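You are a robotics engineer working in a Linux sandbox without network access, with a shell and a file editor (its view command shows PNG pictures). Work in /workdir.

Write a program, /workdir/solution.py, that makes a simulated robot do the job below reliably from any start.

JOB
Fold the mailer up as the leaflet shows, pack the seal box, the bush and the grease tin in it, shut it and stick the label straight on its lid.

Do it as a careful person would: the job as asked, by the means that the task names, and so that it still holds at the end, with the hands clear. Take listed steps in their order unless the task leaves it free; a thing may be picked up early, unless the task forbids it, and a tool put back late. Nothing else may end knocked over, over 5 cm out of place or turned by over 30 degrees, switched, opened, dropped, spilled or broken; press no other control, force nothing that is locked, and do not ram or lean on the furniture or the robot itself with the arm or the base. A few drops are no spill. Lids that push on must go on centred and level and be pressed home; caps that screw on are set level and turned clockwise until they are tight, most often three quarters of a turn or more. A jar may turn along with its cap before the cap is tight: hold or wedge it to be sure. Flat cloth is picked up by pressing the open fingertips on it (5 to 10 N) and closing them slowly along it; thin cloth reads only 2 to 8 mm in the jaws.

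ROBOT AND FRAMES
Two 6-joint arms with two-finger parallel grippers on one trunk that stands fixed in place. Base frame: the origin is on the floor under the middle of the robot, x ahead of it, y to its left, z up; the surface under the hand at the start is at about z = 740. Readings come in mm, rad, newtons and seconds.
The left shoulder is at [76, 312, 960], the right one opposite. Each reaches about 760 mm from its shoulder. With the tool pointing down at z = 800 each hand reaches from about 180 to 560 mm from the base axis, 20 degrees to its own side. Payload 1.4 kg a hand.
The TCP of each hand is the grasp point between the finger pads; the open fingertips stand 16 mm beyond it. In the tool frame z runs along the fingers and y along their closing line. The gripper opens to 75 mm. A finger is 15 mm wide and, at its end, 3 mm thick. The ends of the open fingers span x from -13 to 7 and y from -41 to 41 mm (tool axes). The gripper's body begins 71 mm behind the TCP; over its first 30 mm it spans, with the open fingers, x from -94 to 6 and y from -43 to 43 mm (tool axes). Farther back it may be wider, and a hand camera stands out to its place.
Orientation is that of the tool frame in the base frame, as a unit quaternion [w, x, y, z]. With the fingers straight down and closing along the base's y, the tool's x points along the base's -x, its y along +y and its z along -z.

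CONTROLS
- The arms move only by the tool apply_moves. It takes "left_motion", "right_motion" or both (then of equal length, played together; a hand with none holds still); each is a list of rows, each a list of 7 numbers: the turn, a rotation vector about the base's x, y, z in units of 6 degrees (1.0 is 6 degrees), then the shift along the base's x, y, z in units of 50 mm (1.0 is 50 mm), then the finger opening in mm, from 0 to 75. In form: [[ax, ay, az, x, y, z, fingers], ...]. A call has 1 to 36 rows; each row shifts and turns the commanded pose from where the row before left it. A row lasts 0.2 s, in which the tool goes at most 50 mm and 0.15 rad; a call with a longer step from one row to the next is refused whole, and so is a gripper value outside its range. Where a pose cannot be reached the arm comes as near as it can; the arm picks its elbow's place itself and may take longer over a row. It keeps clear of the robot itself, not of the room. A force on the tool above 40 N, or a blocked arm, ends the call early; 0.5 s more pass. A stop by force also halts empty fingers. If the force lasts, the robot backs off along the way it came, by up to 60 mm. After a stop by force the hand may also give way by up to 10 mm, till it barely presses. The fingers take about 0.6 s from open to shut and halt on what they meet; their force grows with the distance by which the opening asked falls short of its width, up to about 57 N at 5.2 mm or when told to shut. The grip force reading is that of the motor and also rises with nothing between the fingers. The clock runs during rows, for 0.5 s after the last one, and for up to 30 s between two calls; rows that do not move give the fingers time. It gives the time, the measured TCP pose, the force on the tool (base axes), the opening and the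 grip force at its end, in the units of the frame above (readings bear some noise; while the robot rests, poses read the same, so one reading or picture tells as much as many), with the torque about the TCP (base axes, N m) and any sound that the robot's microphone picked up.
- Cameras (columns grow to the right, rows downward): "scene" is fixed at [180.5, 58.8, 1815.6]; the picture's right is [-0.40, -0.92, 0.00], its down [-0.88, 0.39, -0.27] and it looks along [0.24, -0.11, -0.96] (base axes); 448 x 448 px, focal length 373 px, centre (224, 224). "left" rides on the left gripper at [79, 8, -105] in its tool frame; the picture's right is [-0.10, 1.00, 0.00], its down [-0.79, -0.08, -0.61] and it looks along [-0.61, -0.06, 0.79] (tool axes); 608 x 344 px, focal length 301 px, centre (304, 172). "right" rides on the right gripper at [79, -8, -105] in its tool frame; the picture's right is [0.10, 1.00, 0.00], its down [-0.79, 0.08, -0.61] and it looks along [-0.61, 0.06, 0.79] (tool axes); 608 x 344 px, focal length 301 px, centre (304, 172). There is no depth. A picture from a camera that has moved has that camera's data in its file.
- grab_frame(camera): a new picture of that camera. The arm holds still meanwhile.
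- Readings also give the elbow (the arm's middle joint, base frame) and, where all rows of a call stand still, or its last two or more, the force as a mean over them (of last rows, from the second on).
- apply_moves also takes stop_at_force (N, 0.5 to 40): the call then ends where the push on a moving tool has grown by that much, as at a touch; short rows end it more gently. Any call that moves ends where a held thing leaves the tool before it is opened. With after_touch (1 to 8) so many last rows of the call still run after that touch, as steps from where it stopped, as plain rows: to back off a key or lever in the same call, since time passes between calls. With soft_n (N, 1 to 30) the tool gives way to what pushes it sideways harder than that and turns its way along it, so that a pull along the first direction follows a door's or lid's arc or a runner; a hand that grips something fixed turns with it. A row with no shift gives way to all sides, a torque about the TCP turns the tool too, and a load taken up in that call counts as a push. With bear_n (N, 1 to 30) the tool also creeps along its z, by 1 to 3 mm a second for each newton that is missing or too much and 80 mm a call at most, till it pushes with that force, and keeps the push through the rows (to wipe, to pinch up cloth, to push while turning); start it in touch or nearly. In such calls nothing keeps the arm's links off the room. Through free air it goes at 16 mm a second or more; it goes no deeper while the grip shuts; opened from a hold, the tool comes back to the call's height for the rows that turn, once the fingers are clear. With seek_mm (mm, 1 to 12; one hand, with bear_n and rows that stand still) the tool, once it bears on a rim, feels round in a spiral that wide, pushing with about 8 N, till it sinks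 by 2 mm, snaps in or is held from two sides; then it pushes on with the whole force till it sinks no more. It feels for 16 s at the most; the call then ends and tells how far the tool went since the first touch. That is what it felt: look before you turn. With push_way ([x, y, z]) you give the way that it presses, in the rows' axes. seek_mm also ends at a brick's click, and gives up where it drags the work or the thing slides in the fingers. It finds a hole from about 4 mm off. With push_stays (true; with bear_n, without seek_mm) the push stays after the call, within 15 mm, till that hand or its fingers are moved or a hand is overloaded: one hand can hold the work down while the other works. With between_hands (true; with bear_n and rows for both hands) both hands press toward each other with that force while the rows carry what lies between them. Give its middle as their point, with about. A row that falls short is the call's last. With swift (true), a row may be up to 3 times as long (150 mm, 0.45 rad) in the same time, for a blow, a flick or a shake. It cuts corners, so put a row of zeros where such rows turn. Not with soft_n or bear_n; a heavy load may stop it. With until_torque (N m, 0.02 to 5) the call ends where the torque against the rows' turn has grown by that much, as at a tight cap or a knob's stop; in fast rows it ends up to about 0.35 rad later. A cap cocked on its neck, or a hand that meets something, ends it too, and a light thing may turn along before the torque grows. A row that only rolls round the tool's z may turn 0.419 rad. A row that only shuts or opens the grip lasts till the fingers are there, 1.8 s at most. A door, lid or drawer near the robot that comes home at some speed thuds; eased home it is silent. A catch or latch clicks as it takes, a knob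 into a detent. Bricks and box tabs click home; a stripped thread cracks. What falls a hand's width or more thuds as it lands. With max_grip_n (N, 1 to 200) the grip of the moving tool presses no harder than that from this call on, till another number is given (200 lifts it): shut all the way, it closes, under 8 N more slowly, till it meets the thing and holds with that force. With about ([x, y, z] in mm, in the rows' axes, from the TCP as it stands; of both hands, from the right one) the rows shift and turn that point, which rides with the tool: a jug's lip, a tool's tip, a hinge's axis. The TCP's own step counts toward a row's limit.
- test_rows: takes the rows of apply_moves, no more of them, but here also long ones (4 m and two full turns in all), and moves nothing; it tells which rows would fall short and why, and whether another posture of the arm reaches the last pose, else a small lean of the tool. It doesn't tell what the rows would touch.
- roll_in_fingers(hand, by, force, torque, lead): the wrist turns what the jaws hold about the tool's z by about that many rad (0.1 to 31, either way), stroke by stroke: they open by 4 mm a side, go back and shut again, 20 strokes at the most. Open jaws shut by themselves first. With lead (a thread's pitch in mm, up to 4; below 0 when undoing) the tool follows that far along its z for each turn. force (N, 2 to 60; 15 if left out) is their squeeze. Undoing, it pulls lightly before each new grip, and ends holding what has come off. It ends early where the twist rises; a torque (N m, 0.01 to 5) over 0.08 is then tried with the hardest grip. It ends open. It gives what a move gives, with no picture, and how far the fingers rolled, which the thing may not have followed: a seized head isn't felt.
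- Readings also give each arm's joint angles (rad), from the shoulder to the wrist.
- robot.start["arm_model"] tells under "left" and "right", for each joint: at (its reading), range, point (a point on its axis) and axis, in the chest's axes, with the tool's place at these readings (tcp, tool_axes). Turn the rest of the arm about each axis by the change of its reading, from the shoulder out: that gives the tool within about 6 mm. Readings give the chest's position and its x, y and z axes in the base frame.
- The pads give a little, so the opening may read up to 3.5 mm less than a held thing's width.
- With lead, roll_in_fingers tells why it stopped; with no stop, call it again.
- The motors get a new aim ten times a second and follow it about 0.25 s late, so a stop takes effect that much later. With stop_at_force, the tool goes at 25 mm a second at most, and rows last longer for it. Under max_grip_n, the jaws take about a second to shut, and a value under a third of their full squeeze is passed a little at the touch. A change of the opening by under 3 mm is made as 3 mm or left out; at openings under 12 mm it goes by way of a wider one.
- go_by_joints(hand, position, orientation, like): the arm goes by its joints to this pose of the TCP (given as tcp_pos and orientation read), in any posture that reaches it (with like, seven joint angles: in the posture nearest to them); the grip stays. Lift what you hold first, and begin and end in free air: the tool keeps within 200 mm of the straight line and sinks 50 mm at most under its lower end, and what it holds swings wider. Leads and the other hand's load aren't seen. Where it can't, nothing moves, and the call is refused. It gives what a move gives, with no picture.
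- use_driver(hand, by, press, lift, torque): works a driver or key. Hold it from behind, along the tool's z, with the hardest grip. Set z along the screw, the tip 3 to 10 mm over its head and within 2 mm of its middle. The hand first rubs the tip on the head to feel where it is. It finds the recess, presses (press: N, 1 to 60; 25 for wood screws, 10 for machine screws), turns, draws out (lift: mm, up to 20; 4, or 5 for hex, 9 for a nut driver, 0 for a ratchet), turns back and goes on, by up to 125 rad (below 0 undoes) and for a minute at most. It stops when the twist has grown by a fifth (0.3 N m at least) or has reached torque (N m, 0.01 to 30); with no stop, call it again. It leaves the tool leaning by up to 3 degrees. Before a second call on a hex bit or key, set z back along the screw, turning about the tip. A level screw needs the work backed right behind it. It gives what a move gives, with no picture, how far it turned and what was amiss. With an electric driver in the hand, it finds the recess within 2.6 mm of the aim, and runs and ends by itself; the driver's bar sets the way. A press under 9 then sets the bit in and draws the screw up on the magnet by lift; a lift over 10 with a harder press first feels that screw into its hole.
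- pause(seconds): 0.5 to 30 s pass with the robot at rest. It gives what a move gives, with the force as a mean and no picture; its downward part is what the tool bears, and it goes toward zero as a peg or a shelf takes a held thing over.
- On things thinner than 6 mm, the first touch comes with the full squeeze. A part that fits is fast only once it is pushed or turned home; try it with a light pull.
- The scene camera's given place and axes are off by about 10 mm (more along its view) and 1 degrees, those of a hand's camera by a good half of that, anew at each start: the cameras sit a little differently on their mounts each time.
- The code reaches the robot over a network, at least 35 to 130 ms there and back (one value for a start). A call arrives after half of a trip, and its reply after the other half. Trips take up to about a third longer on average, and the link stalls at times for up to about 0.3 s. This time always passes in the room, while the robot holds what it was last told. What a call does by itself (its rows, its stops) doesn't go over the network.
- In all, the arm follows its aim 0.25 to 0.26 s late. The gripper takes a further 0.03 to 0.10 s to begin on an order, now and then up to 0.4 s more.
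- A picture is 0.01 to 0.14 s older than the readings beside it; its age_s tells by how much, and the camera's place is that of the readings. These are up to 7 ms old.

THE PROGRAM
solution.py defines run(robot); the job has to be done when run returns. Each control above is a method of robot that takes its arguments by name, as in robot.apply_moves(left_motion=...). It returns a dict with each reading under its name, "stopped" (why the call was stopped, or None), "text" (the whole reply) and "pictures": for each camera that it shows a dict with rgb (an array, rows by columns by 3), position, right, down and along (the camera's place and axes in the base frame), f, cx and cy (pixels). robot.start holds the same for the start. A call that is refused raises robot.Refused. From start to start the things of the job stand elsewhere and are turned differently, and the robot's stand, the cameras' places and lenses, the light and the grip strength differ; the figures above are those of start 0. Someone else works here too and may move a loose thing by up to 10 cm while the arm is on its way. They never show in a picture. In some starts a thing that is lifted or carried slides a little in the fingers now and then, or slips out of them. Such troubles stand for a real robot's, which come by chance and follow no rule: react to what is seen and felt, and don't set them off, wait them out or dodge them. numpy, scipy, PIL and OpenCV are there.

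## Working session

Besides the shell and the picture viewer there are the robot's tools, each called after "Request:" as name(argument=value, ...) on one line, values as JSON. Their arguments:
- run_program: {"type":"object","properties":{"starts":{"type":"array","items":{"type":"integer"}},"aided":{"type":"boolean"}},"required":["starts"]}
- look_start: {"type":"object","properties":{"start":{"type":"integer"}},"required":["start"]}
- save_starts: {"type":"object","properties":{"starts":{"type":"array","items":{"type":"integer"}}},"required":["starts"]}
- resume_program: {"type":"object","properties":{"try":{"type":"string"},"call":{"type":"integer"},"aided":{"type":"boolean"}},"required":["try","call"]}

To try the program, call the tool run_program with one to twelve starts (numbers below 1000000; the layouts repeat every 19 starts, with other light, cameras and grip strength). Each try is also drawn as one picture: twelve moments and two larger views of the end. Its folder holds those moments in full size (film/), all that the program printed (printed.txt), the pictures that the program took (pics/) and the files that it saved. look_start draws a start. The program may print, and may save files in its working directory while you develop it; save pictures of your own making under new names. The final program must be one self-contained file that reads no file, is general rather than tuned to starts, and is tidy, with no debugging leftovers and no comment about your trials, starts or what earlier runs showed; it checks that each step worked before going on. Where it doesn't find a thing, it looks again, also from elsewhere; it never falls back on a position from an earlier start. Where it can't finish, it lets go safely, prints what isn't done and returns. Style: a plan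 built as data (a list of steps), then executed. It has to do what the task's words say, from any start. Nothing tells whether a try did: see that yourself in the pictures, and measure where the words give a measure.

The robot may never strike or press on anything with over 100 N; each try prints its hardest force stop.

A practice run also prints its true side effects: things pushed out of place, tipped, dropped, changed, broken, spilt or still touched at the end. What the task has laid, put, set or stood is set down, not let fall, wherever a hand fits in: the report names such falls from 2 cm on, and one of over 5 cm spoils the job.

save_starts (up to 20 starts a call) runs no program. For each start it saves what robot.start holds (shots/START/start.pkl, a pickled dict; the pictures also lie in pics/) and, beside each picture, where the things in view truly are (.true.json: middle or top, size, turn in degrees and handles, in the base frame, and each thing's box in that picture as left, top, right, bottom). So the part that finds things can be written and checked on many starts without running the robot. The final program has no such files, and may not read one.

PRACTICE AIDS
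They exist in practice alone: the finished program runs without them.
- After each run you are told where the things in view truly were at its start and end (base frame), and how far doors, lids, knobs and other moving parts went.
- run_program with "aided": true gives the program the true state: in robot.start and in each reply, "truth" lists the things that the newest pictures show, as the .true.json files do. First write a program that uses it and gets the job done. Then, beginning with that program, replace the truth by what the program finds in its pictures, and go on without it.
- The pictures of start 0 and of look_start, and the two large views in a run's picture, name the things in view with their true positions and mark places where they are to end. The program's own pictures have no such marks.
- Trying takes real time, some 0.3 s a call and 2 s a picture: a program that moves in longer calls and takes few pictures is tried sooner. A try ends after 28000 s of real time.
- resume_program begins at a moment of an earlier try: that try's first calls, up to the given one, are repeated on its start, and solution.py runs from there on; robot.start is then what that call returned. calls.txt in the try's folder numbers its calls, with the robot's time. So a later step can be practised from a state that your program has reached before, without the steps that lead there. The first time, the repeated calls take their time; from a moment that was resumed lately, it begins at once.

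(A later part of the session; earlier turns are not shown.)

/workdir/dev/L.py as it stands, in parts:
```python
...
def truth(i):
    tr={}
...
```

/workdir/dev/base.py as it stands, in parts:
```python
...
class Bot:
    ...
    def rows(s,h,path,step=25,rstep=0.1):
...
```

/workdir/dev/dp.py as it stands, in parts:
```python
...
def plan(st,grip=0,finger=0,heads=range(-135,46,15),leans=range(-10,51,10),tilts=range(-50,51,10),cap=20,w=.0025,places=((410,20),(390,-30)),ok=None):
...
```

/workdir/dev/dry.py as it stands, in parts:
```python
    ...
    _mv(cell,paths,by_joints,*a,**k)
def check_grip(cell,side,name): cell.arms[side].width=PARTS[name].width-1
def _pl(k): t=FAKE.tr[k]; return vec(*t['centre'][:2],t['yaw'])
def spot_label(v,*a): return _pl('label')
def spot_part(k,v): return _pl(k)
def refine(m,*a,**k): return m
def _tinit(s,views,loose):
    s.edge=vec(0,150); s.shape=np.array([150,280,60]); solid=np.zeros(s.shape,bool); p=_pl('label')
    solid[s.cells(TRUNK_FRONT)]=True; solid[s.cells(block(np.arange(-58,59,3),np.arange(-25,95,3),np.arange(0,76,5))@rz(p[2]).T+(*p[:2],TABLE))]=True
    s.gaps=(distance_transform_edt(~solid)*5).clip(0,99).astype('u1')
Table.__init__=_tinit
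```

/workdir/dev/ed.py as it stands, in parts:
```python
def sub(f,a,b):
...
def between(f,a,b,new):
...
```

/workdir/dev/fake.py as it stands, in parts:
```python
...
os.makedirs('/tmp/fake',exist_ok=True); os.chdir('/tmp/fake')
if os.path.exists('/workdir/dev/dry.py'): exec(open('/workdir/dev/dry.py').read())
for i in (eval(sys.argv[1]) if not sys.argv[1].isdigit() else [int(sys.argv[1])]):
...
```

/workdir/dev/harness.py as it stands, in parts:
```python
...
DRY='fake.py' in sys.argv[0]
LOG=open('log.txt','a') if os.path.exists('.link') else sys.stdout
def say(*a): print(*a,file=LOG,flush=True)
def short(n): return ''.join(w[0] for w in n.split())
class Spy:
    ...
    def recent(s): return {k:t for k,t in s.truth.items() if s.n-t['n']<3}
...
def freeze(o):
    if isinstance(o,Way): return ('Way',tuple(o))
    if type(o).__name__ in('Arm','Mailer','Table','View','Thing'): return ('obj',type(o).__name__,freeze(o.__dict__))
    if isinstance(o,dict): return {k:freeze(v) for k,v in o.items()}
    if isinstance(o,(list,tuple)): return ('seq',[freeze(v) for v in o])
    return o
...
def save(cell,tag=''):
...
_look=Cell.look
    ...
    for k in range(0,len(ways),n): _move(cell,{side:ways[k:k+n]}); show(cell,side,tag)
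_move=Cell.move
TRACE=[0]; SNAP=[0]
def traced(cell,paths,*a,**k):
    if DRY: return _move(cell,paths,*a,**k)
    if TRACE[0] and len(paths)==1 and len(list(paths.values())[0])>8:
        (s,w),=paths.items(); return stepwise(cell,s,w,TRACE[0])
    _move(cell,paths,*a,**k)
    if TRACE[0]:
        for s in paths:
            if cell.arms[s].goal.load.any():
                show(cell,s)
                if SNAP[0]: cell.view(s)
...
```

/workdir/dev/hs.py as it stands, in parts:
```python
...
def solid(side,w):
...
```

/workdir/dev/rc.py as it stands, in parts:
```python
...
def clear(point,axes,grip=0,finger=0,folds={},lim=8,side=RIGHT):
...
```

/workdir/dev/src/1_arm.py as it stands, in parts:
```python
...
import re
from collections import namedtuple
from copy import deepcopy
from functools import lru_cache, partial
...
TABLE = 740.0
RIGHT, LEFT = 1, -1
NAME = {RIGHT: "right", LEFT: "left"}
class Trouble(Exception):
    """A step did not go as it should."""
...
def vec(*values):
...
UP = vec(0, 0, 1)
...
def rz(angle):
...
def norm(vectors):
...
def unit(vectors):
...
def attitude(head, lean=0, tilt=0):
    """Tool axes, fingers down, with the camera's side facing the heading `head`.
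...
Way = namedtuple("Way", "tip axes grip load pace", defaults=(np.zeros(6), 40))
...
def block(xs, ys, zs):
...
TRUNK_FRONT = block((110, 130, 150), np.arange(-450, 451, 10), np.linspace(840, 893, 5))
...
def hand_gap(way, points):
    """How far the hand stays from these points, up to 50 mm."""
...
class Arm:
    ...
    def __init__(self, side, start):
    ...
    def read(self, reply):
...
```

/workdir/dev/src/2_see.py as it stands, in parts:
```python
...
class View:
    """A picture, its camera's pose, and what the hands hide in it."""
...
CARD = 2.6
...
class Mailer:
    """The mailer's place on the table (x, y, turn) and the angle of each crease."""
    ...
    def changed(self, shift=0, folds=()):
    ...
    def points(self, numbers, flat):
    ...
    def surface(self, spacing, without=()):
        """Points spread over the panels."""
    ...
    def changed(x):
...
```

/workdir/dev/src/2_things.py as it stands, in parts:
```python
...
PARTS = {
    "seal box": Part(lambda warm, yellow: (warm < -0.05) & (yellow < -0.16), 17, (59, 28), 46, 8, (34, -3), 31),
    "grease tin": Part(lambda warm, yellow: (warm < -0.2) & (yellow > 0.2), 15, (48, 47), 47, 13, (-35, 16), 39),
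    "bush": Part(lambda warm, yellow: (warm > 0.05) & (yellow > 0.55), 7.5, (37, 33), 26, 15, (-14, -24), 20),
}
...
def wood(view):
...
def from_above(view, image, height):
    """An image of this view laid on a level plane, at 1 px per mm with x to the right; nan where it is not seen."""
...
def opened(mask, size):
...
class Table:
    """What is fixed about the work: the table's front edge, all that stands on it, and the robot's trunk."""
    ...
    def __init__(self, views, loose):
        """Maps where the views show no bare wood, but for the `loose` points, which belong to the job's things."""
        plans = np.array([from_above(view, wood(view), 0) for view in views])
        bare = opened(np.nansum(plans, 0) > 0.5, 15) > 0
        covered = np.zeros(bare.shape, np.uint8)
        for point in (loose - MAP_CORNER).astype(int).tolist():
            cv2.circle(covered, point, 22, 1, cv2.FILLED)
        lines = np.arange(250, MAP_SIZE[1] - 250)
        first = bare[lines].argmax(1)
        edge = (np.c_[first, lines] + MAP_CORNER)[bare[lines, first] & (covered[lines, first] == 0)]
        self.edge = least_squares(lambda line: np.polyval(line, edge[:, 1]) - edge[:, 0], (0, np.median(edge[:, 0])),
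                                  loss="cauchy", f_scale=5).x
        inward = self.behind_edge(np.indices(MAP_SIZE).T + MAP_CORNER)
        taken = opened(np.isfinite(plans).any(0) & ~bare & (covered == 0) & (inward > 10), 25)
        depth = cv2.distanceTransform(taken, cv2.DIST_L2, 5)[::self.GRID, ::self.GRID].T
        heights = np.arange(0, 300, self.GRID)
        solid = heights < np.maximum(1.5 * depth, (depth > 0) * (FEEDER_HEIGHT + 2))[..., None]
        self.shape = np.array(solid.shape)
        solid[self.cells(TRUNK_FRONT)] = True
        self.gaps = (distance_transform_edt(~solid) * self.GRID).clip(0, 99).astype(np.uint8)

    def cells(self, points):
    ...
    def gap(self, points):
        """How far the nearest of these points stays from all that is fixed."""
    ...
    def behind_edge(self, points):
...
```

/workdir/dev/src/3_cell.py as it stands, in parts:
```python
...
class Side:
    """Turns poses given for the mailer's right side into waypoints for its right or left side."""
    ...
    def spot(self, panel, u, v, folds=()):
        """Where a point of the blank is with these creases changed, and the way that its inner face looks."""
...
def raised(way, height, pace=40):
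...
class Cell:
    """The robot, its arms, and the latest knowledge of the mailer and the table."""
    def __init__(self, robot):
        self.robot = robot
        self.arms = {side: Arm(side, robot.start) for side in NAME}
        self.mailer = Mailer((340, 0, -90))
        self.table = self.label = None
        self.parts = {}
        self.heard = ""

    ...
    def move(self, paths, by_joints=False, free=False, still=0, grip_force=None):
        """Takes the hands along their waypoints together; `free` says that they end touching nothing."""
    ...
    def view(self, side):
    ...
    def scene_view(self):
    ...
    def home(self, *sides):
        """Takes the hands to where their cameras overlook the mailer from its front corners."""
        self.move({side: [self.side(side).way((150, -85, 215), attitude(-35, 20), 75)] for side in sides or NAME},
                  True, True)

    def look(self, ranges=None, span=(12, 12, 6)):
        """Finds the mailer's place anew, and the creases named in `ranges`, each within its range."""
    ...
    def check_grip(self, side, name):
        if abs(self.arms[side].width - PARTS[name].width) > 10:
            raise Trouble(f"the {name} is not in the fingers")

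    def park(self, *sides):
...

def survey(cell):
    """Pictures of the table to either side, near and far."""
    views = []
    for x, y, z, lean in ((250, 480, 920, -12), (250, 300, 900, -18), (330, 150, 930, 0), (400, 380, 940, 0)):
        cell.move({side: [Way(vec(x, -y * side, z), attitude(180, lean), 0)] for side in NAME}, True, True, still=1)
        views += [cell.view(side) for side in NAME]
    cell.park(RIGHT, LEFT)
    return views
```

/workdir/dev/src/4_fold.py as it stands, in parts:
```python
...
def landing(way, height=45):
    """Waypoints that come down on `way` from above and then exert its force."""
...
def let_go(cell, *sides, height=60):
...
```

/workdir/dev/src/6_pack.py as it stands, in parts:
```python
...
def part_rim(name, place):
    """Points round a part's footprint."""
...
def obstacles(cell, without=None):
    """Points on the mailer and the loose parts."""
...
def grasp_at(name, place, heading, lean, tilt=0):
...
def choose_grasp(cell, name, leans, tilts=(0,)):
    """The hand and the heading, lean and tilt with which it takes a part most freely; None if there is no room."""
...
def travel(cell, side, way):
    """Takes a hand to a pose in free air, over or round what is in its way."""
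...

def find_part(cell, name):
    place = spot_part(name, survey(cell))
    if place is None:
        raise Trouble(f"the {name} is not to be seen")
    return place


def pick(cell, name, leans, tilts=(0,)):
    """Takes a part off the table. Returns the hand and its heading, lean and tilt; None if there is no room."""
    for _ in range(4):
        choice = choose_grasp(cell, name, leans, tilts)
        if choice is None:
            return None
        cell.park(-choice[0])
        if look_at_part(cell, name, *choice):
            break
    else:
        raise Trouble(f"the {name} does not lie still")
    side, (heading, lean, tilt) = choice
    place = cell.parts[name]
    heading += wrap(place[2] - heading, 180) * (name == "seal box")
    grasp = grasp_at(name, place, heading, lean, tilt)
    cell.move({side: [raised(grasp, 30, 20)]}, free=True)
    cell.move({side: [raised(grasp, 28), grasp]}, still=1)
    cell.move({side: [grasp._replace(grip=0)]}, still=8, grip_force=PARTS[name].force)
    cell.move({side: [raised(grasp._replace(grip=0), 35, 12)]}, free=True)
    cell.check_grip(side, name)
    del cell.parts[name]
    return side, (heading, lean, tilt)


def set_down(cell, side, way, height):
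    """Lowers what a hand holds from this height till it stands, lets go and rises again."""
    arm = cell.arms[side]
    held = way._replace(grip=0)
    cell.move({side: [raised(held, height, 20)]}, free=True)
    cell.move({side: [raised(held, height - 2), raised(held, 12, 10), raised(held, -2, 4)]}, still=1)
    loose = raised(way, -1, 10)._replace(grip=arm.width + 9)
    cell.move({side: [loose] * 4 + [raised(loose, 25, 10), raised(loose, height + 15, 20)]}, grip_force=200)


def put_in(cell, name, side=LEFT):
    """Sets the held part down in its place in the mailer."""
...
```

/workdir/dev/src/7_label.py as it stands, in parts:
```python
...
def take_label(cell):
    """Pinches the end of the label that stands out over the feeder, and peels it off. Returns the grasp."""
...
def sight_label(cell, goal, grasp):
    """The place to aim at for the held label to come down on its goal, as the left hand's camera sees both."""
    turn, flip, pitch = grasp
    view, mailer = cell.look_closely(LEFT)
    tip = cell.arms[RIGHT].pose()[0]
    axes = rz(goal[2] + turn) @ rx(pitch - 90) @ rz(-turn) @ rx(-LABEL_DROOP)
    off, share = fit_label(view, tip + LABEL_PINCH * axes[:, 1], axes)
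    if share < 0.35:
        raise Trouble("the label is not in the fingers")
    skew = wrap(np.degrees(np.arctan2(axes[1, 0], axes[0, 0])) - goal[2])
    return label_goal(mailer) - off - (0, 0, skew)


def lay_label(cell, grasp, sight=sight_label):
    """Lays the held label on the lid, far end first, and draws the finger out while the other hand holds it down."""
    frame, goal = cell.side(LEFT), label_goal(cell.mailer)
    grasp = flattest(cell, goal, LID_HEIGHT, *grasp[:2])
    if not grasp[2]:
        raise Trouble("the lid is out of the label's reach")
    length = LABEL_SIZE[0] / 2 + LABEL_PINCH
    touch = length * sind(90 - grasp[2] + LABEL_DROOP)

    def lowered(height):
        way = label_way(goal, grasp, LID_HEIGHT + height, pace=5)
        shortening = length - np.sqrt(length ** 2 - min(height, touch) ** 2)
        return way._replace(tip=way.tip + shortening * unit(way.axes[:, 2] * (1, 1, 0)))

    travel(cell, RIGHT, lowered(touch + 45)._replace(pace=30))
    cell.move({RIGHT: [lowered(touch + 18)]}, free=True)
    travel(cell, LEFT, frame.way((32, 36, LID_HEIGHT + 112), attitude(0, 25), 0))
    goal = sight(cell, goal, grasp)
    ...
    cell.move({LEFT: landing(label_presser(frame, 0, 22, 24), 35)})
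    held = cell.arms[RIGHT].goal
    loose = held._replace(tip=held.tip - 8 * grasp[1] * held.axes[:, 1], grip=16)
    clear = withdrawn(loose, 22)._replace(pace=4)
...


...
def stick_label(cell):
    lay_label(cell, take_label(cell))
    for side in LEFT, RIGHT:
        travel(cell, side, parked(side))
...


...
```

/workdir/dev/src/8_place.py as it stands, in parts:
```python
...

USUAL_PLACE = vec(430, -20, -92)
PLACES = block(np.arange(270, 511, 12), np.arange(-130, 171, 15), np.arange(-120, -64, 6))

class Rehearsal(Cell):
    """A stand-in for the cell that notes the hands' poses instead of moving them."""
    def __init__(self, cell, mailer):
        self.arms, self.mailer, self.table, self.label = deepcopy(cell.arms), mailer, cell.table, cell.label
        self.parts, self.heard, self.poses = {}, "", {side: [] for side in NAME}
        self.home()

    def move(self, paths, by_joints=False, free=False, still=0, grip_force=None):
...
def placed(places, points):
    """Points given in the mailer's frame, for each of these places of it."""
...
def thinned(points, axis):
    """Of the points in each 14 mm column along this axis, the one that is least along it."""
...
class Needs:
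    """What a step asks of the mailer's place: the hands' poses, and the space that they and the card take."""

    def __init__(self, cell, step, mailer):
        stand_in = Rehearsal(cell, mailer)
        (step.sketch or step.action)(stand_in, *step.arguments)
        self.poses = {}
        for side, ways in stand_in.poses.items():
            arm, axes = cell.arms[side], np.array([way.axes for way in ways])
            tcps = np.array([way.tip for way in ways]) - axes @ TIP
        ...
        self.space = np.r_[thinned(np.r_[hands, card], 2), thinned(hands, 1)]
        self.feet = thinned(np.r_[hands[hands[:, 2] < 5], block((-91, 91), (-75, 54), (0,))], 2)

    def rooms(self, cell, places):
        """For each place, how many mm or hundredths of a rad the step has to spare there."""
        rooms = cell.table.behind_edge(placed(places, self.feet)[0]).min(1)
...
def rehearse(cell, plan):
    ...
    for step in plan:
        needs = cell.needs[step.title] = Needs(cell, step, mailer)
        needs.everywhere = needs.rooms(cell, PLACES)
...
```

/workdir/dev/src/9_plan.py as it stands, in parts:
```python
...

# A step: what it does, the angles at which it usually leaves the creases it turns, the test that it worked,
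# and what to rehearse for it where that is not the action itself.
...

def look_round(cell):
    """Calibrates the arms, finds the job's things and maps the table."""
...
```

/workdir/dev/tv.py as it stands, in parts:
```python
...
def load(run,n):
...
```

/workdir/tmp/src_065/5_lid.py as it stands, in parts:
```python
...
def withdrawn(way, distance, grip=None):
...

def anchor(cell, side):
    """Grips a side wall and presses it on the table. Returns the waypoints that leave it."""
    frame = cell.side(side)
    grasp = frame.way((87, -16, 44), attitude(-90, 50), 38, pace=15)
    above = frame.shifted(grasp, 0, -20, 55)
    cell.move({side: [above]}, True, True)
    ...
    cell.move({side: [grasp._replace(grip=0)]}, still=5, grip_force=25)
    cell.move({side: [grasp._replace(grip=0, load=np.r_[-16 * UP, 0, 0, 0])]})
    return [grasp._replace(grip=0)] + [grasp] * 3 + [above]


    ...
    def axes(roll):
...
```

View /workdir/tmp/a.png

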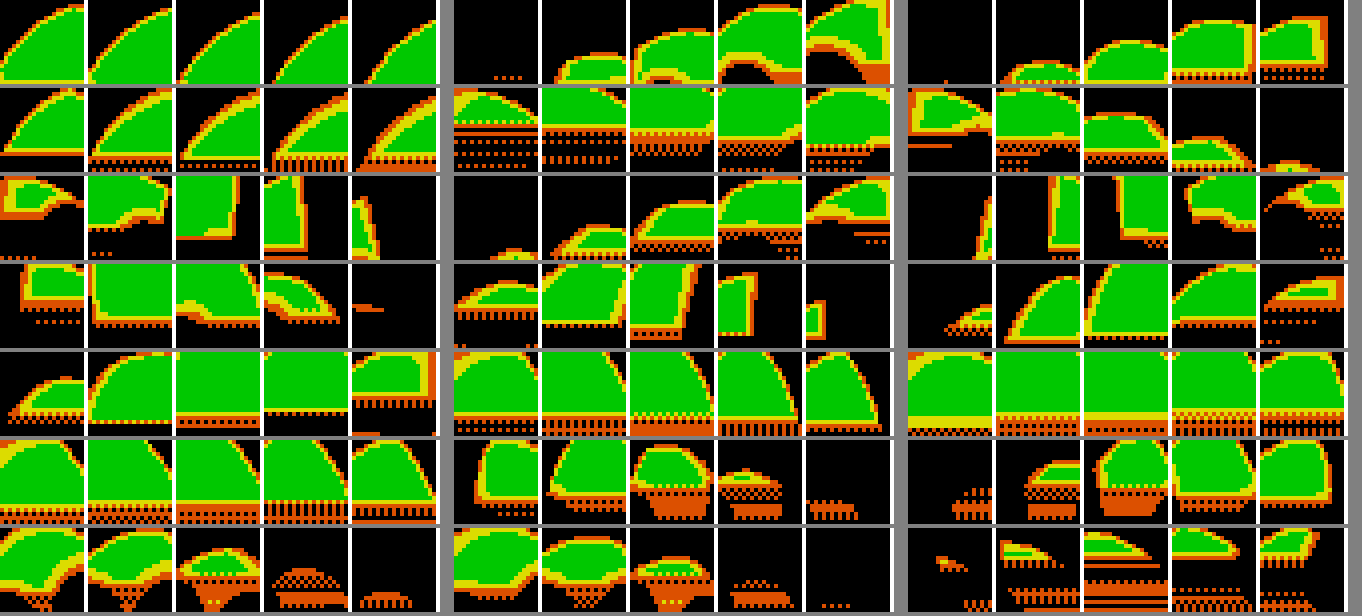

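```bash
cd /workdir; python3 - <<'E'
exec(open('/workdir/dev/ed.py').read())
sub('2_things.py','''        solid[self.cells(TRUNK_FRONT)] = True
''','''        solid[tuple(slice(low, high + 1) for low, high in self.cells(TRUNK_FRONT[[0, -1]]))] = True
''')
sub('3_cell.py','''        self.table = self.label = None
        self.parts = {}
''','''        self.table = self.label = self.held_part = self.held_label = None
        self.parts, self.needs, self.keep_clear = {}, {}, np.zeros((0, 3))
''')
sub('3_cell.py','''    for x, y, z, lean in ((250, 480, 920, -12), (250, 300, 900, -18), (330, 150, 930, 0), (400, 380, 940, 0)):
        cell.move({side: [Way(vec(x, -y * side, z), attitude(180, lean), 0)] for side in NAME}, True, True, still=1)
''','''    for right, left in zip(lookouts(RIGHT), lookouts(LEFT)):
        cell.move({RIGHT: [right], LEFT: [left]}, True, True, still=1)
''')
sub('3_cell.py','def survey(cell):','''def lookouts(side):
    return [Way(vec(x, -y * side, z), attitude(180, lean), 0)
            for x, y, z, lean in ((250, 480, 920, -12), (250, 300, 900, -18), (330, 150, 930, 0), (400, 380, 940, 0))]


def survey(cell):''')
sub('3_cell.py','''        self.move({side: [self.side(side).way((150, -85, 215), attitude(-35, 20), 75)] for side in sides or NAME},
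                  True, True)
''','''        frame = Mailer(self.mailer.place.clip((340, -120, -105), (460, 120, -75)))
        self.move({side: [Side(frame, side).way((150, -85, 215), attitude(-35, 20), 75 * (not self.holds(side)))]
                   for side in sides or NAME}, True, True)

    def holds(self, side):
        return bool(self.held_label and side == RIGHT or self.held_part and side == self.held_part[0])
''')
between('6_pack.py','def find_part','def pick','''def find_part(cell, name):
    """Looks for a part all over the table."""
    for side in LEFT, RIGHT:
        for way in lookouts(side)[::-1]:
            if hand_gap(way, obstacles(cell)) > 45:
                travel(cell, side, way)
                place = spot_part(name, [cell.view(side)])
                if place is not None:
                    return place
    raise Trouble(f"the {name} is not to be seen")


''')
sub('6_pack.py','''Returns the hand and its heading, lean and tilt; None if there is no room."""
    for _''','''Returns the hand and its heading, lean and tilt."""
    for _''')
sub('6_pack.py','''        if choice is None:
            return None
''','''        if choice is None:
            raise Trouble(f"there is no room to take the {name}")
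''')
sub('6_pack.py','''    del cell.parts[name]
''','''    cell.held_part = side, name, grasp
    del cell.parts[name]
''')
sub('6_pack.py','''    loose = raised(way, -1, 10)''','''    cell.held_part = None
    loose = raised(way, -1, 10)''')
sub('3_cell.py','''            raise Trouble(f"the {name} is not in the fingers")''','''            self.held_part = None
            raise Trouble(f"the {name} is not in the fingers")''')
open('/workdir/dev/src/6_pack.py','a').write('''

def distance_to(spots, points):
    return norm(spots[:, None, :2] - points[:, :2]).min(1, initial=500)


def move_aside(cell, name):
    """Moves a part to where it is out of the way and easy to take for packing."""
    side, (_, lean, tilt) = pick(cell, name, range(-10, 51, 15), (0, -8, 8))
    arm, spots = cell.arms[side], block(np.arange(260, 561, 20), -side * np.arange(160, 581, 20), (TABLE,))
    rooms = np.min([distance_to(spots, cell.keep_clear) - 55, distance_to(spots, obstacles(cell)) - 60,
                    cell.table.gap(spots[:, None]) - 55, cell.table.behind_edge(spots) - 60], 0)
    merits, options = rooms.clip(max=30) - 0.03 * norm(spots[:, :2] - (430, -330 * side)), []
    for k, heading in product(np.argsort(-merits)[:40], 180 - side * vec(0, 25)):
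        room = min(arm.room(raised(grasp_at(name, spots[k], heading, *pose), height))
                   for pose in ((lean, tilt), (PARTS[name].lean, 0)) for height in (0, 70))
        options.append((merits[k] + 3 * min(room, 20), *spots[k, :2], heading))
    place = vec(*max(options)[1:])
    way = grasp_at(name, place, place[2], lean, tilt)._replace(grip=0)
    travel(cell, side, raised(way, 40, 25))
    cell.check_grip(side, name)
    set_down(cell, side, way, 30)
    cell.parts[name] = place


def pack(cell, name):
    leans = (PARTS[name].lean,)
    if choose_grasp(cell, name, leans) is None:
        move_aside(cell, name)
    put_in(cell, name, pick(cell, name, leans)[0])


def packed(cell, name):
    """Whether the part is seen in the mailer."""
    if name in cell.parts:
        return False
    cell.park(RIGHT)
    for point, head, lean in ((-10, -15, 140), -90, 0), ((25, -20, 150), -35, 5):
        travel(cell, LEFT, cell.side(LEFT).way(point, attitude(head, lean), 75))
        place = spot_part(name, [cell.view(LEFT)])
        if place is not None:
            break
    else:
        place = find_part(cell, name)
    if (np.abs((vec(*place[:2], TABLE) - cell.mailer.origin) @ cell.mailer.axes) > (85, 55, 1)).any():
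        cell.parts[name] = place
    return name not in cell.parts
''')
sub('7_label.py','''    lay_label(cell, take_label(cell))
''','''    cell.held_label = cell.held_label or take_label(cell)
    lay_label(cell, cell.held_label)
''')
sub('7_label.py','''        raise Trouble("the label is not in the fingers")''','''        cell.held_label = None
        raise Trouble("the label is not in the fingers")''')
sub('7_label.py','''    held = cell.arms[RIGHT].goal
''','''    held, cell.held_label = cell.arms[RIGHT].goal, None
''')
sub('8_place.py','''        self.arms, self.mailer, self.table, self.label = deepcopy(cell.arms), mailer, cell.table, cell.label
        self.parts, self.heard, self.poses = {}, "", {side: [] for side in NAME}
        self.home()
''','''        vars(self).update(vars(cell), arms=deepcopy(cell.arms), mailer=mailer, parts={}, poses={RIGHT: [], LEFT: []})
        self.home()
        self.poses = {RIGHT: [], LEFT: []}
''')
sub('8_place.py','''    def __init__(self, cell, step, mailer):
        stand_in = Rehearsal(cell, mailer)
        (step.sketch or step.action)(stand_in, *step.arguments)
        self.poses = {}
        for side, ways in stand_in.poses.items():
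''','''    def __init__(self, cell, action, arguments, mailer):
        stand_in = Rehearsal(cell, mailer)
        action(stand_in, *arguments)
        self.arguments, self.poses = arguments, {}
        for side, ways in ((side, ways) for side, ways in stand_in.poses.items() if ways):
''')
sub('8_place.py','''(0,))], 2)

    def rooms''','''(0,))], 2)
        self.everywhere = self.rooms(cell, PLACES)

    def rooms''')
sub('8_place.py','np.arange(270, 511, 12), np.arange(-130, 171, 15), np.arange(-120, -64, 6)','np.arange(294, 511, 12), np.arange(-130, 201, 15), np.arange(-114, -65, 6)')
between('8_place.py','        needs = cell.needs[step.title] =',None,'''        cell.needs[step.title] = [Needs(cell, step.sketch or step.action, arguments, mailer) for arguments in step.ways]
        mailer = mailer.changed(folds=step.creases)


def schedule(cell, steps):
    """For each of these steps, the mailer's place and the way to do it, with much room and few slides in all."""
    here = cell.mailer.place
    places, low = np.r_[[here], PLACES], (cell.mailer.surface(14) - cell.mailer.origin) @ cell.mailer.axes
    rooms = [np.array([np.r_[needs.rooms(cell, places[:1]), needs.everywhere - 2] for needs in cell.needs[step.title]])
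             for step in steps]
    totals = [np.zeros(len(places))]
    for room in rooms[::-1]:
        room = room.max(0)
        totals.insert(0, (26 - room).clip(0) ** 2 / 12 + 30 * (6 - room).clip(0) - 0.02 * room
                      + np.minimum(totals[0], totals[0].min() + SLIDE_COST))
    totals[0][1:] += SLIDE_COST + 0.05 * norm((PLACES - here) * (1, 1, 4))
    for _ in range(60):
        best = np.argmin(totals[0])
        gaps = cell.table.gap(placed(np.linspace(here, places[best], 8), low)[0])
        if gaps.min() >= min(gaps[0] - 3, 8):
            break
        totals[0][best] += 1000
    chosen = []
    for step, room, total in zip(steps, rooms, totals):
        if total[best] > total.min() + SLIDE_COST:
            best = np.argmin(total + 0.05 * norm((places - places[best]) * (1, 1, 4)))
        chosen.append((places[best], cell.needs[step.title][np.argmax(room[:, best].clip(max=25))]))
    return chosen


def slide(cell, place):
    """Slides the mailer toward a place: by a finished side wall, or else by two fingertips on its floor or lid."""
    mailer = cell.mailer
    shut = mailer.folds["lid"] > 70
    walls = [side for side, name in NAME.items() if mailer.folds[name + " inner wall"] > 70 and not shut]

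    def grasp(side, share):
        frame = Side(Mailer(mailer.place + (place - mailer.place) * share), side)
        if walls:
            return anchor_grasp(frame)._replace(grip=0)
        return frame.way((0, -14 * (not shut), CARD + 3 + 57 * shut), attitude(0, 24), 66, force=-8 * UP, pace=12)

    def merit(side, share):
        return min(12, *(cell.arms[side].room(raised(grasp(side, k), z)) for k in (0, share) for z in (0, 60))) + 5 * share

    side, share = max(product(walls or NAME, (0.3, 0.6, 1 if walls else 1.1)), key=lambda choice: merit(*choice))
    start, end = grasp(side, 0), grasp(side, share)
    cell.park(-side)
    if walls:
        anchor(cell, side, 0)
        cell.move({side: [end]}, still=1)
        cell.move({side: [end._replace(grip=38)] * 3 + [withdrawn(raised(end, 40), 25, 38)]}, grip_force=200)
    else:
        drag = np.r_[5.5 * unit(end.tip - start.tip), 0, 0, 0]
        travel(cell, side, raised(start, 75))
        cell.move({side: landing(start) + [start._replace(load=start.load + drag), end._replace(load=end.load + drag)]})
        behind = (end.tip - cell.arms[side].pose()[0]) * (1, 1, 0)
        cell.move({side: [end._replace(tip=end.tip + behind, load=end.load + drag), end]})
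        let_go(cell, side, height=75)
    cell.mailer = Mailer(mailer.place + (place - mailer.place) * min(share, 1), mailer.folds)
    cell.look(span=np.abs(place - mailer.place) * 0.6 + (25, 25, 10))


def make_room(cell, steps):
    """Clears the parts away and slides the mailer till the first of these steps can be done. Returns its arguments."""
    for _ in range(9):
        chosen = schedule(cell, steps)
        place, needs = chosen[0]
        card = (cell.mailer.surface(14) - cell.mailer.origin) @ cell.mailer.axes
        swept = np.concatenate([*placed(np.linspace(cell.mailer.place, place, 6), card)[0]]
                               + [placed(spot[None], later.space)[0][0] for spot, later in chosen])
        cell.keep_clear = thinned(swept[swept[:, 2] < TABLE + 28], 2)
        in_the_way = [name for name, spot in cell.parts.items()
                      if distance_to(part_rim(name, spot), cell.keep_clear).min() < 16]
        if in_the_way and steps[0].action is not pack:
            move_aside(cell, in_the_way[0])
        elif (place != cell.mailer.place).any():
            slide(cell, place)
        else:
            cell.home()
            return needs.arguments
    raise Trouble("the mailer does not go where there is room for the step")
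''')
sub('8_place.py','USUAL_PLACE = vec(430, -20, -92)','USUAL_PLACE, SLIDE_COST = vec(430, -20, -92), 25')
sub('5_lid.py','''def anchor(cell, side):''','''def anchor_grasp(frame):
    return frame.way((87, -16, 44), attitude(-90, 50), 38, pace=15)


def anchor(cell, side, force=16):''')
sub('5_lid.py','''    grasp = frame.way((87, -16, 44), attitude(-90, 50), 38, pace=15)
''','''    grasp = anchor_grasp(frame)
''')
sub('5_lid.py','-16 * UP','-force * UP')
between('9_plan.py','# A step: what','def look_round','''# A step: its action with the arguments for each way to do it, the angles at which it usually leaves the creases
# that it turns, the test that it has worked, and what to rehearse for it where that is not the action itself.
Step = namedtuple("Step", "title action ways creases check sketch", defaults=(None,))
EITHER = (RIGHT, LEFT)


def fold(title, least, creases, action, sides, *arguments):
    """A step that has worked if the first of its creases is seen at `least` degrees or more."""
    return Step(title, action, [(side, *arguments) for side in sides], creases,
                lambda cell: cell.mailer.folds[next(iter(creases))] >= least)


def ear_step(side, end):
    ear = f"{NAME[side]} {end} ear"
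    return fold(f"fold the {ear} in", 78, {ear: 94, end + " wall": 62}, crease_ear, [side], end)


def wall_steps(side):
    outer, top, inner = (f"{NAME[side]} {panel}" for panel in ("outer wall", "wall top", "inner wall"))
    return [fold(f"raise the {outer}", 35, {outer: 50, inner: 3}, raise_side, [side]),
            fold(f"roll the {inner} in", 80, {outer: 90, top: 82, inner: 98, "front wall": 88, "back wall": 88},
                 roll_side, [side])]


PLAN = [
    fold("bend the back wall up", 6, {"back wall": 13}, pinch_up, EITHER, (96, 110.3), 0, -2, -1),
    fold("lift the back wall", 32, {"back wall": 40, "right lid wing": 5, "left lid wing": 5}, lift_back_wall, EITHER[::-1]),
    fold("crease the back wall", 55, {"back wall": 75}, crease_back_wall, EITHER[::-1]),
    fold("bend the front wall up", 6, {"front wall": 11}, pinch_up, EITHER, (50, -112.5), 0, 3, 1, 25),
    fold("crease the front wall", 55, {"front wall": 78}, crease_front_wall, EITHER),
    *(ear_step(side, end) for side in EITHER for end in ("back", "front")),
    *wall_steps(RIGHT),
    *wall_steps(LEFT),
    *(Step(f"pack the {name}", pack, [(name,)], {}, partial(packed, name=name), put_in) for name in PARTS),
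    *(fold(f"fold the {name} lid wing in", 80, {name + " lid wing": 90}, crease_wing, [side])
      for side, name in NAME.items()),
    fold("fold the tuck flap in", 60, {"tuck flap": 68, "lid": -14}, crease_tuck, EITHER),
    fold("shut the lid", 85, {"lid": 90, "tuck flap": 89}, shut_lid, EITHER),
    Step("stick the label on", stick_label, [()], {}, labelled, sketch_label),
]


''')
open('/workdir/dev/src/9_plan.py','a').write('''

def back_off(cell):
    """Puts back a part that is held, lets go of the card, and draws the hands clear."""
    if cell.held_part:
        side, name, grasp = cell.held_part
        travel(cell, side, raised(grasp._replace(grip=0), 40))
        set_down(cell, side, grasp, 30)
        cell.parts[name] = vec(*grasp.tip[:2], np.degrees(np.arctan2(grasp.axes[1, 0], grasp.axes[0, 0])))
    for side, arm in cell.arms.items():
        loose = Way(*arm.pose(), 0 if cell.holds(side) else min(arm.width + 18, 75))
        if loose.tip[2] < TABLE + 190:
            with suppress(Trouble):
                cell.move({side: [loose] * 3 + [raised(withdrawn(loose, 45), 35, 15)]},
                          grip_force=None if cell.holds(side) else 200)


def attempt(cell, steps):
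    """Does the first of these steps and tells whether it has worked."""
    step, before = steps[0], cell.mailer.folds
    try:
        step.action(cell, *make_room(cell, steps))
    except Trouble as trouble:
        print(f"{step.title}: {trouble}")
        back_off(cell)
    cell.look({name: (min(before[name], step.creases[name]) - 15, max(before[name], step.creases[name]) + 22)
               for name in PANELS if name in step.creases}, (30, 30, 10))
    return step.check(cell)


def carry_out(cell, plan, done):
    """Goes through the plan, adding to `done`. A step that fails is tried again, after the one before if need be."""
    failures = Counter()
    while len(done) < len(plan):
        step = plan[len(done)]
        if attempt(cell, plan[len(done):]):
            done.append(step)
            continue
        failures[step.title] += 1
        if failures[step.title] == 4:
            raise Trouble(f"four tries to {step.title} have failed")
        if done and set(list(done[-1].creases)[:1]) & set(step.creases) and not done[-1].check(cell):
            done.pop()


def run(robot):
    cell, done = Cell(robot), []
    try:
        look_round(cell)
        rehearse(cell, PLAN)
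        carry_out(cell, PLAN, done)
    except Trouble as trouble:
        print(f"Stopped: {trouble}. Not done: {'; '.join(step.title for step in PLAN[len(done):])}.")
        with suppress(Trouble):
            back_off(cell)
    with suppress(Trouble):
        cell.park(RIGHT, LEFT)
''')
sub('1_arm.py','from collections import namedtuple\n','from collections import Counter, namedtuple\nfrom contextlib import suppress\n')
sub('/workdir/dev/dry.py',"def check_grip(cell,side,name): cell.arms[side].width=PARTS[name].width-1","def _cg(cell,side,name): cell.arms[side].width=PARTS[name].width-1\nCell.check_grip=_cg")
between('/workdir/dev/dry.py','def _pl(k)',None,'''def _pl(k): t=FAKE.tr[k]; return vec(*t['centre'][:2],t['yaw'])
def spot_label(v,*a): return _pl('label')
def spot_part(k,v):
    c=CELL[0]
    return _pl(k) if c.table is None else c.parts.get(k,c.mailer.place)
def refine(m,*a,**k): return m
def fit_label(*a): return np.zeros(3),1
def fit_errors(*a): return 0
def _tinit(s,views,loose):
    import glob
    s.shape=np.array([150,280,60]); solid=np.zeros(s.shape,bool); p=_pl('label'); e,f=ROOM[FAKE.i%19]; s.edge=vec(0,e); my=_pl('mailer')[1]
    solid[:11,50:231,20:32]=True; solid[s.cells(block(np.arange(-62,63,3),np.arange(-25,100,3),np.arange(0,76,5))@rz(p[2]).T+(*p[:2],TABLE))]=True
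    X,Y,Z=np.indices(s.shape)*5; solid|=(Z<np.maximum(77,1.5*(X+100-f)))&(X+100>f)&(abs(Y-700-my)<260)
    s.gaps=(distance_transform_edt(~solid)*5).clip(0,99).astype('u1')
Table.__init__=_tinit
ROOM=pickle.load(open('/workdir/dev/room.pkl','rb'))
''')
sub('/workdir/dev/fake.py',"s.tr={}\n","s.tr={}; s.i=i\n")
E
cat > tmp/room.py <<'E'
exec(open('/workdir/dev/L.py').read())
R={}
for i in range(19):
    S=start(i); p=S['pictures']['scene']; v=View(p,vec(*p['position']),np.c_[p['right'],p['down'],p['along']],[]); w=opened(from_above(v,wood(v),0)>.5,15); m=truth(i)['mailer']['centre']; y=int(m[1]+700)
    e=np.percentile(w[300:560].argmax(1),30)+100; rows=w[y-170:y+60]; f=np.percentile(750-rows[:,::-1].argmax(1),60)+100; R[i]=(e,f)
print(R); pickle.dump(R,open('/workdir/dev/room.pkl','wb'))
E
python3 tmp/room.py | sed 's/np.float64//g; s/[()]//g'
cat > dev/x9.py <<'E'
CELL=[None]; TRUST=[1]
def judged_look(cell,ranges=None,span=(30,30,10)):
    if DRY:
        cell.home(); cell.mailer=cell.mailer.changed(folds={k:STEP[0].creases[k] for k in ranges or {}}); return
    _look(cell,ranges,span); cell.scene_view(); T=cell.robot.recent(); m=T.get('mailer'); M=cell.mailer
    if not m: return
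    p=vec(*m['centre'][:2],m['yaw']); e=M.place-p-cell.off-np.r_[np.cross(UP*np.radians(cell.off[2]),np.r_[p[:2]-cell.p0[:2],0])[:2],0]
    tf={k:T['mailer '+k]['now'] for k in M.folds if 'mailer '+k in T}
    bad={k:a for k,a in tf.items() if abs(a-M.folds[k])>(14 if k[-3:]in('ear','top') or 'inner' in k else 8)}; far=norm(e[:2])>9 or abs(e[2])>3
    say('  ',cell.robot.n,'at',p.astype(int),'err',e,'share',round(SHARE[0],2),' '.join(f'{short(k)}={tf.get(k,-99):.0f}/{M.folds[k]:.0f}' for k in M.folds if k in bad or k in(ranges or{}) or abs(tf.get(k,0)-cell.seen.get(k,0))>6 and k in tf),'FIX'*bool(TRUST[0] and(bad or far)))
    cell.seen.update(tf)
    if TRUST[0]: cell.mailer=M.changed(-e*far,bad)
Cell.look=judged_look
SHARE=[0]; _track=track
def track(*a): r=_track(*a); SHARE[0]=r[1]; return r
STEP=[None]; _attempt=attempt
def attempt(c,steps):
    STEP[0]=steps[0]; r=_attempt(c,steps); save(c,steps[0].title+' '+('ok' if r else 'FAILED')+' click'*('click' in c.heard)); return r
_mr=make_room
def make_room(c,steps):
    a=_mr(c,steps); say('  ',c.robot.n,'go',a[:1],[int(n.rooms(c,c.mailer.place[None])[0]) for n in c.needs[steps[0].title]]); return a
_slide=slide
def slide(c,p): say('  ',c.robot.n,'slide',c.mailer.place.round(),p); _slide(c,p)
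_ma=move_aside
def move_aside(c,k): p=c.parts[k]; _ma(c,k); say('  ',c.robot.n,'aside',k,p.round(),c.parts[k])
_cal=calibrate
def calibrate(c):
    CELL[0]=c; v=_cal(c); m=c.robot.truth.get('mailer'); c.seen={}
    if m: c.p0=vec(*m['centre'][:2],m['yaw']); c.off=c.mailer.place-c.p0; say('off',c.off)
    return v
_re=rehearse
def rehearse(c,p): _re(c,p); save(c,'ready')
def print(*a,**k): __import__('builtins').print(*a,**dict(k,file=LOG,flush=True))
_run=run
@guard
def run(robot): _run(Spy(robot))
E
sed -i "s/'Table','View','Thing')/'Table','View','Needs')/" dev/harness.py
sed -i "s/^def traced(cell,paths,\*a,\*\*k):/def traced(cell,paths,*a,**k):\n    if DRY and os.environ.get('FAST'): return _plain(cell,paths,*a,**k)/; s/^_move=Cell.move/_move=_plain=Cell.move/" dev/harness.py
dev/mk.sh dev/x9.py; time FAST=1 python3 dev/fake.py 7 | cut -c1-200
```

```text
{0: 165.0, 641.0, 1: 226.0, 849.4, 2: 226.0, 596.8000000000005, 3: 168.0, 695.4, 4: 287.0, 784.0, 5: 285.0, 790.0, 6: 166.0, 666.4, 7: 183.0, 631.0, 8: 179.0, 694.0, 9: 213.0, 714.0, 10: 263.0, 735.0, 11: 191.0, 644.0, 12: 160.0, 728.4, 13: 236.8, 585.0, 14: 172.0, 753.4, 15: 190.0, 651.0, 16: 196.0, 665.0, 17: 188.0, 597.0, 18: 179.0, 640.0}
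-- 7
== call 49 t=64 ready
   60 aside seal box [505. 410. -81.] [420. 500. 205.]
   71 aside grease tin [ 247.  401. -107.] [280. 500. 180.]
   71 slide [326.  69. -79.] [318. 110. -90.]
   78 go (-1,) [20, 40]
== call 88 t=135 bend the back wall up ok
   89 go (-1,) [24, 0]
== call 96 t=161 lift the back wall ok
   97 go (-1,) [30, 0]
== call 107 t=199 crease the back wall ok
   107 slide [318. 110. -90.] [378. 140. -78.]
   114 go (-1,) [-25, 30]
== call 124 t=231 bend the front wall up ok
   125 go (1,) [30, 0]
== call 137 t=266 crease the front wall ok
   137 slide [378. 140. -78.] [330. 200. -84.]
fold the right back ear in: the right hand cannot reach there
== call 143 t=282 fold the right back ear in ok
   143 slide [378. 140. -78.] [342. 140. -84.]
   150 go (1,) [35]
== call 163 t=322 fold the right front ear in ok
   163 slide [342. 140. -84.] [ 306.  -40. -102.]
   170 go (-1,) [30]
== call 184 t=369 fold the left back ear in ok
   185 go (-1,) [20]
== call 198 t=396 fold the left front ear in ok
   198 slide [ 306.  -40. -102.] [ 366.   65. -102.]
   205 go (1,) [21]
== call 221 t=445 raise the right outer wall ok
   222 go (1,) [23]
== call 260 t=519 roll the right inner wall in ok
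   261 go (-1,) [14]
== call 279 t=557 raise the left outer wall ok
   280 go (-1,) [49]
== call 319 t=623 roll the left inner wall in ok
   320 go ('seal box',) [49]
== call 335 t=656 pack the seal box ok
   336 go ('grease tin',) [46]
== call 351 t=689 pack the grease tin ok
   352 go ('bush',) [49]
== call 367 t=723 pack the bush ok
   368 go (1,) [23]
== call 396 t=778 fold the right lid wing in ok
   396 slide [ 366.   65. -102.] [450.  80. -78.]
   405 go (-1,) [40]
== call 433 t=847 fold the left lid wing in ok
   434 go (-1,) [-6, 30]
== call 452 t=881 fold the tuck flap in ok
   453 go (-1,) [-9, 34]
== call 480 t=924 shut the lid ok
   481 go () [30]
stick the label on: the right hand cannot reach there
== call 489 t=940 stick the label on ok
dry ok
real	0m15.739s
user	0m14.246s
sys	0m1.679s
```

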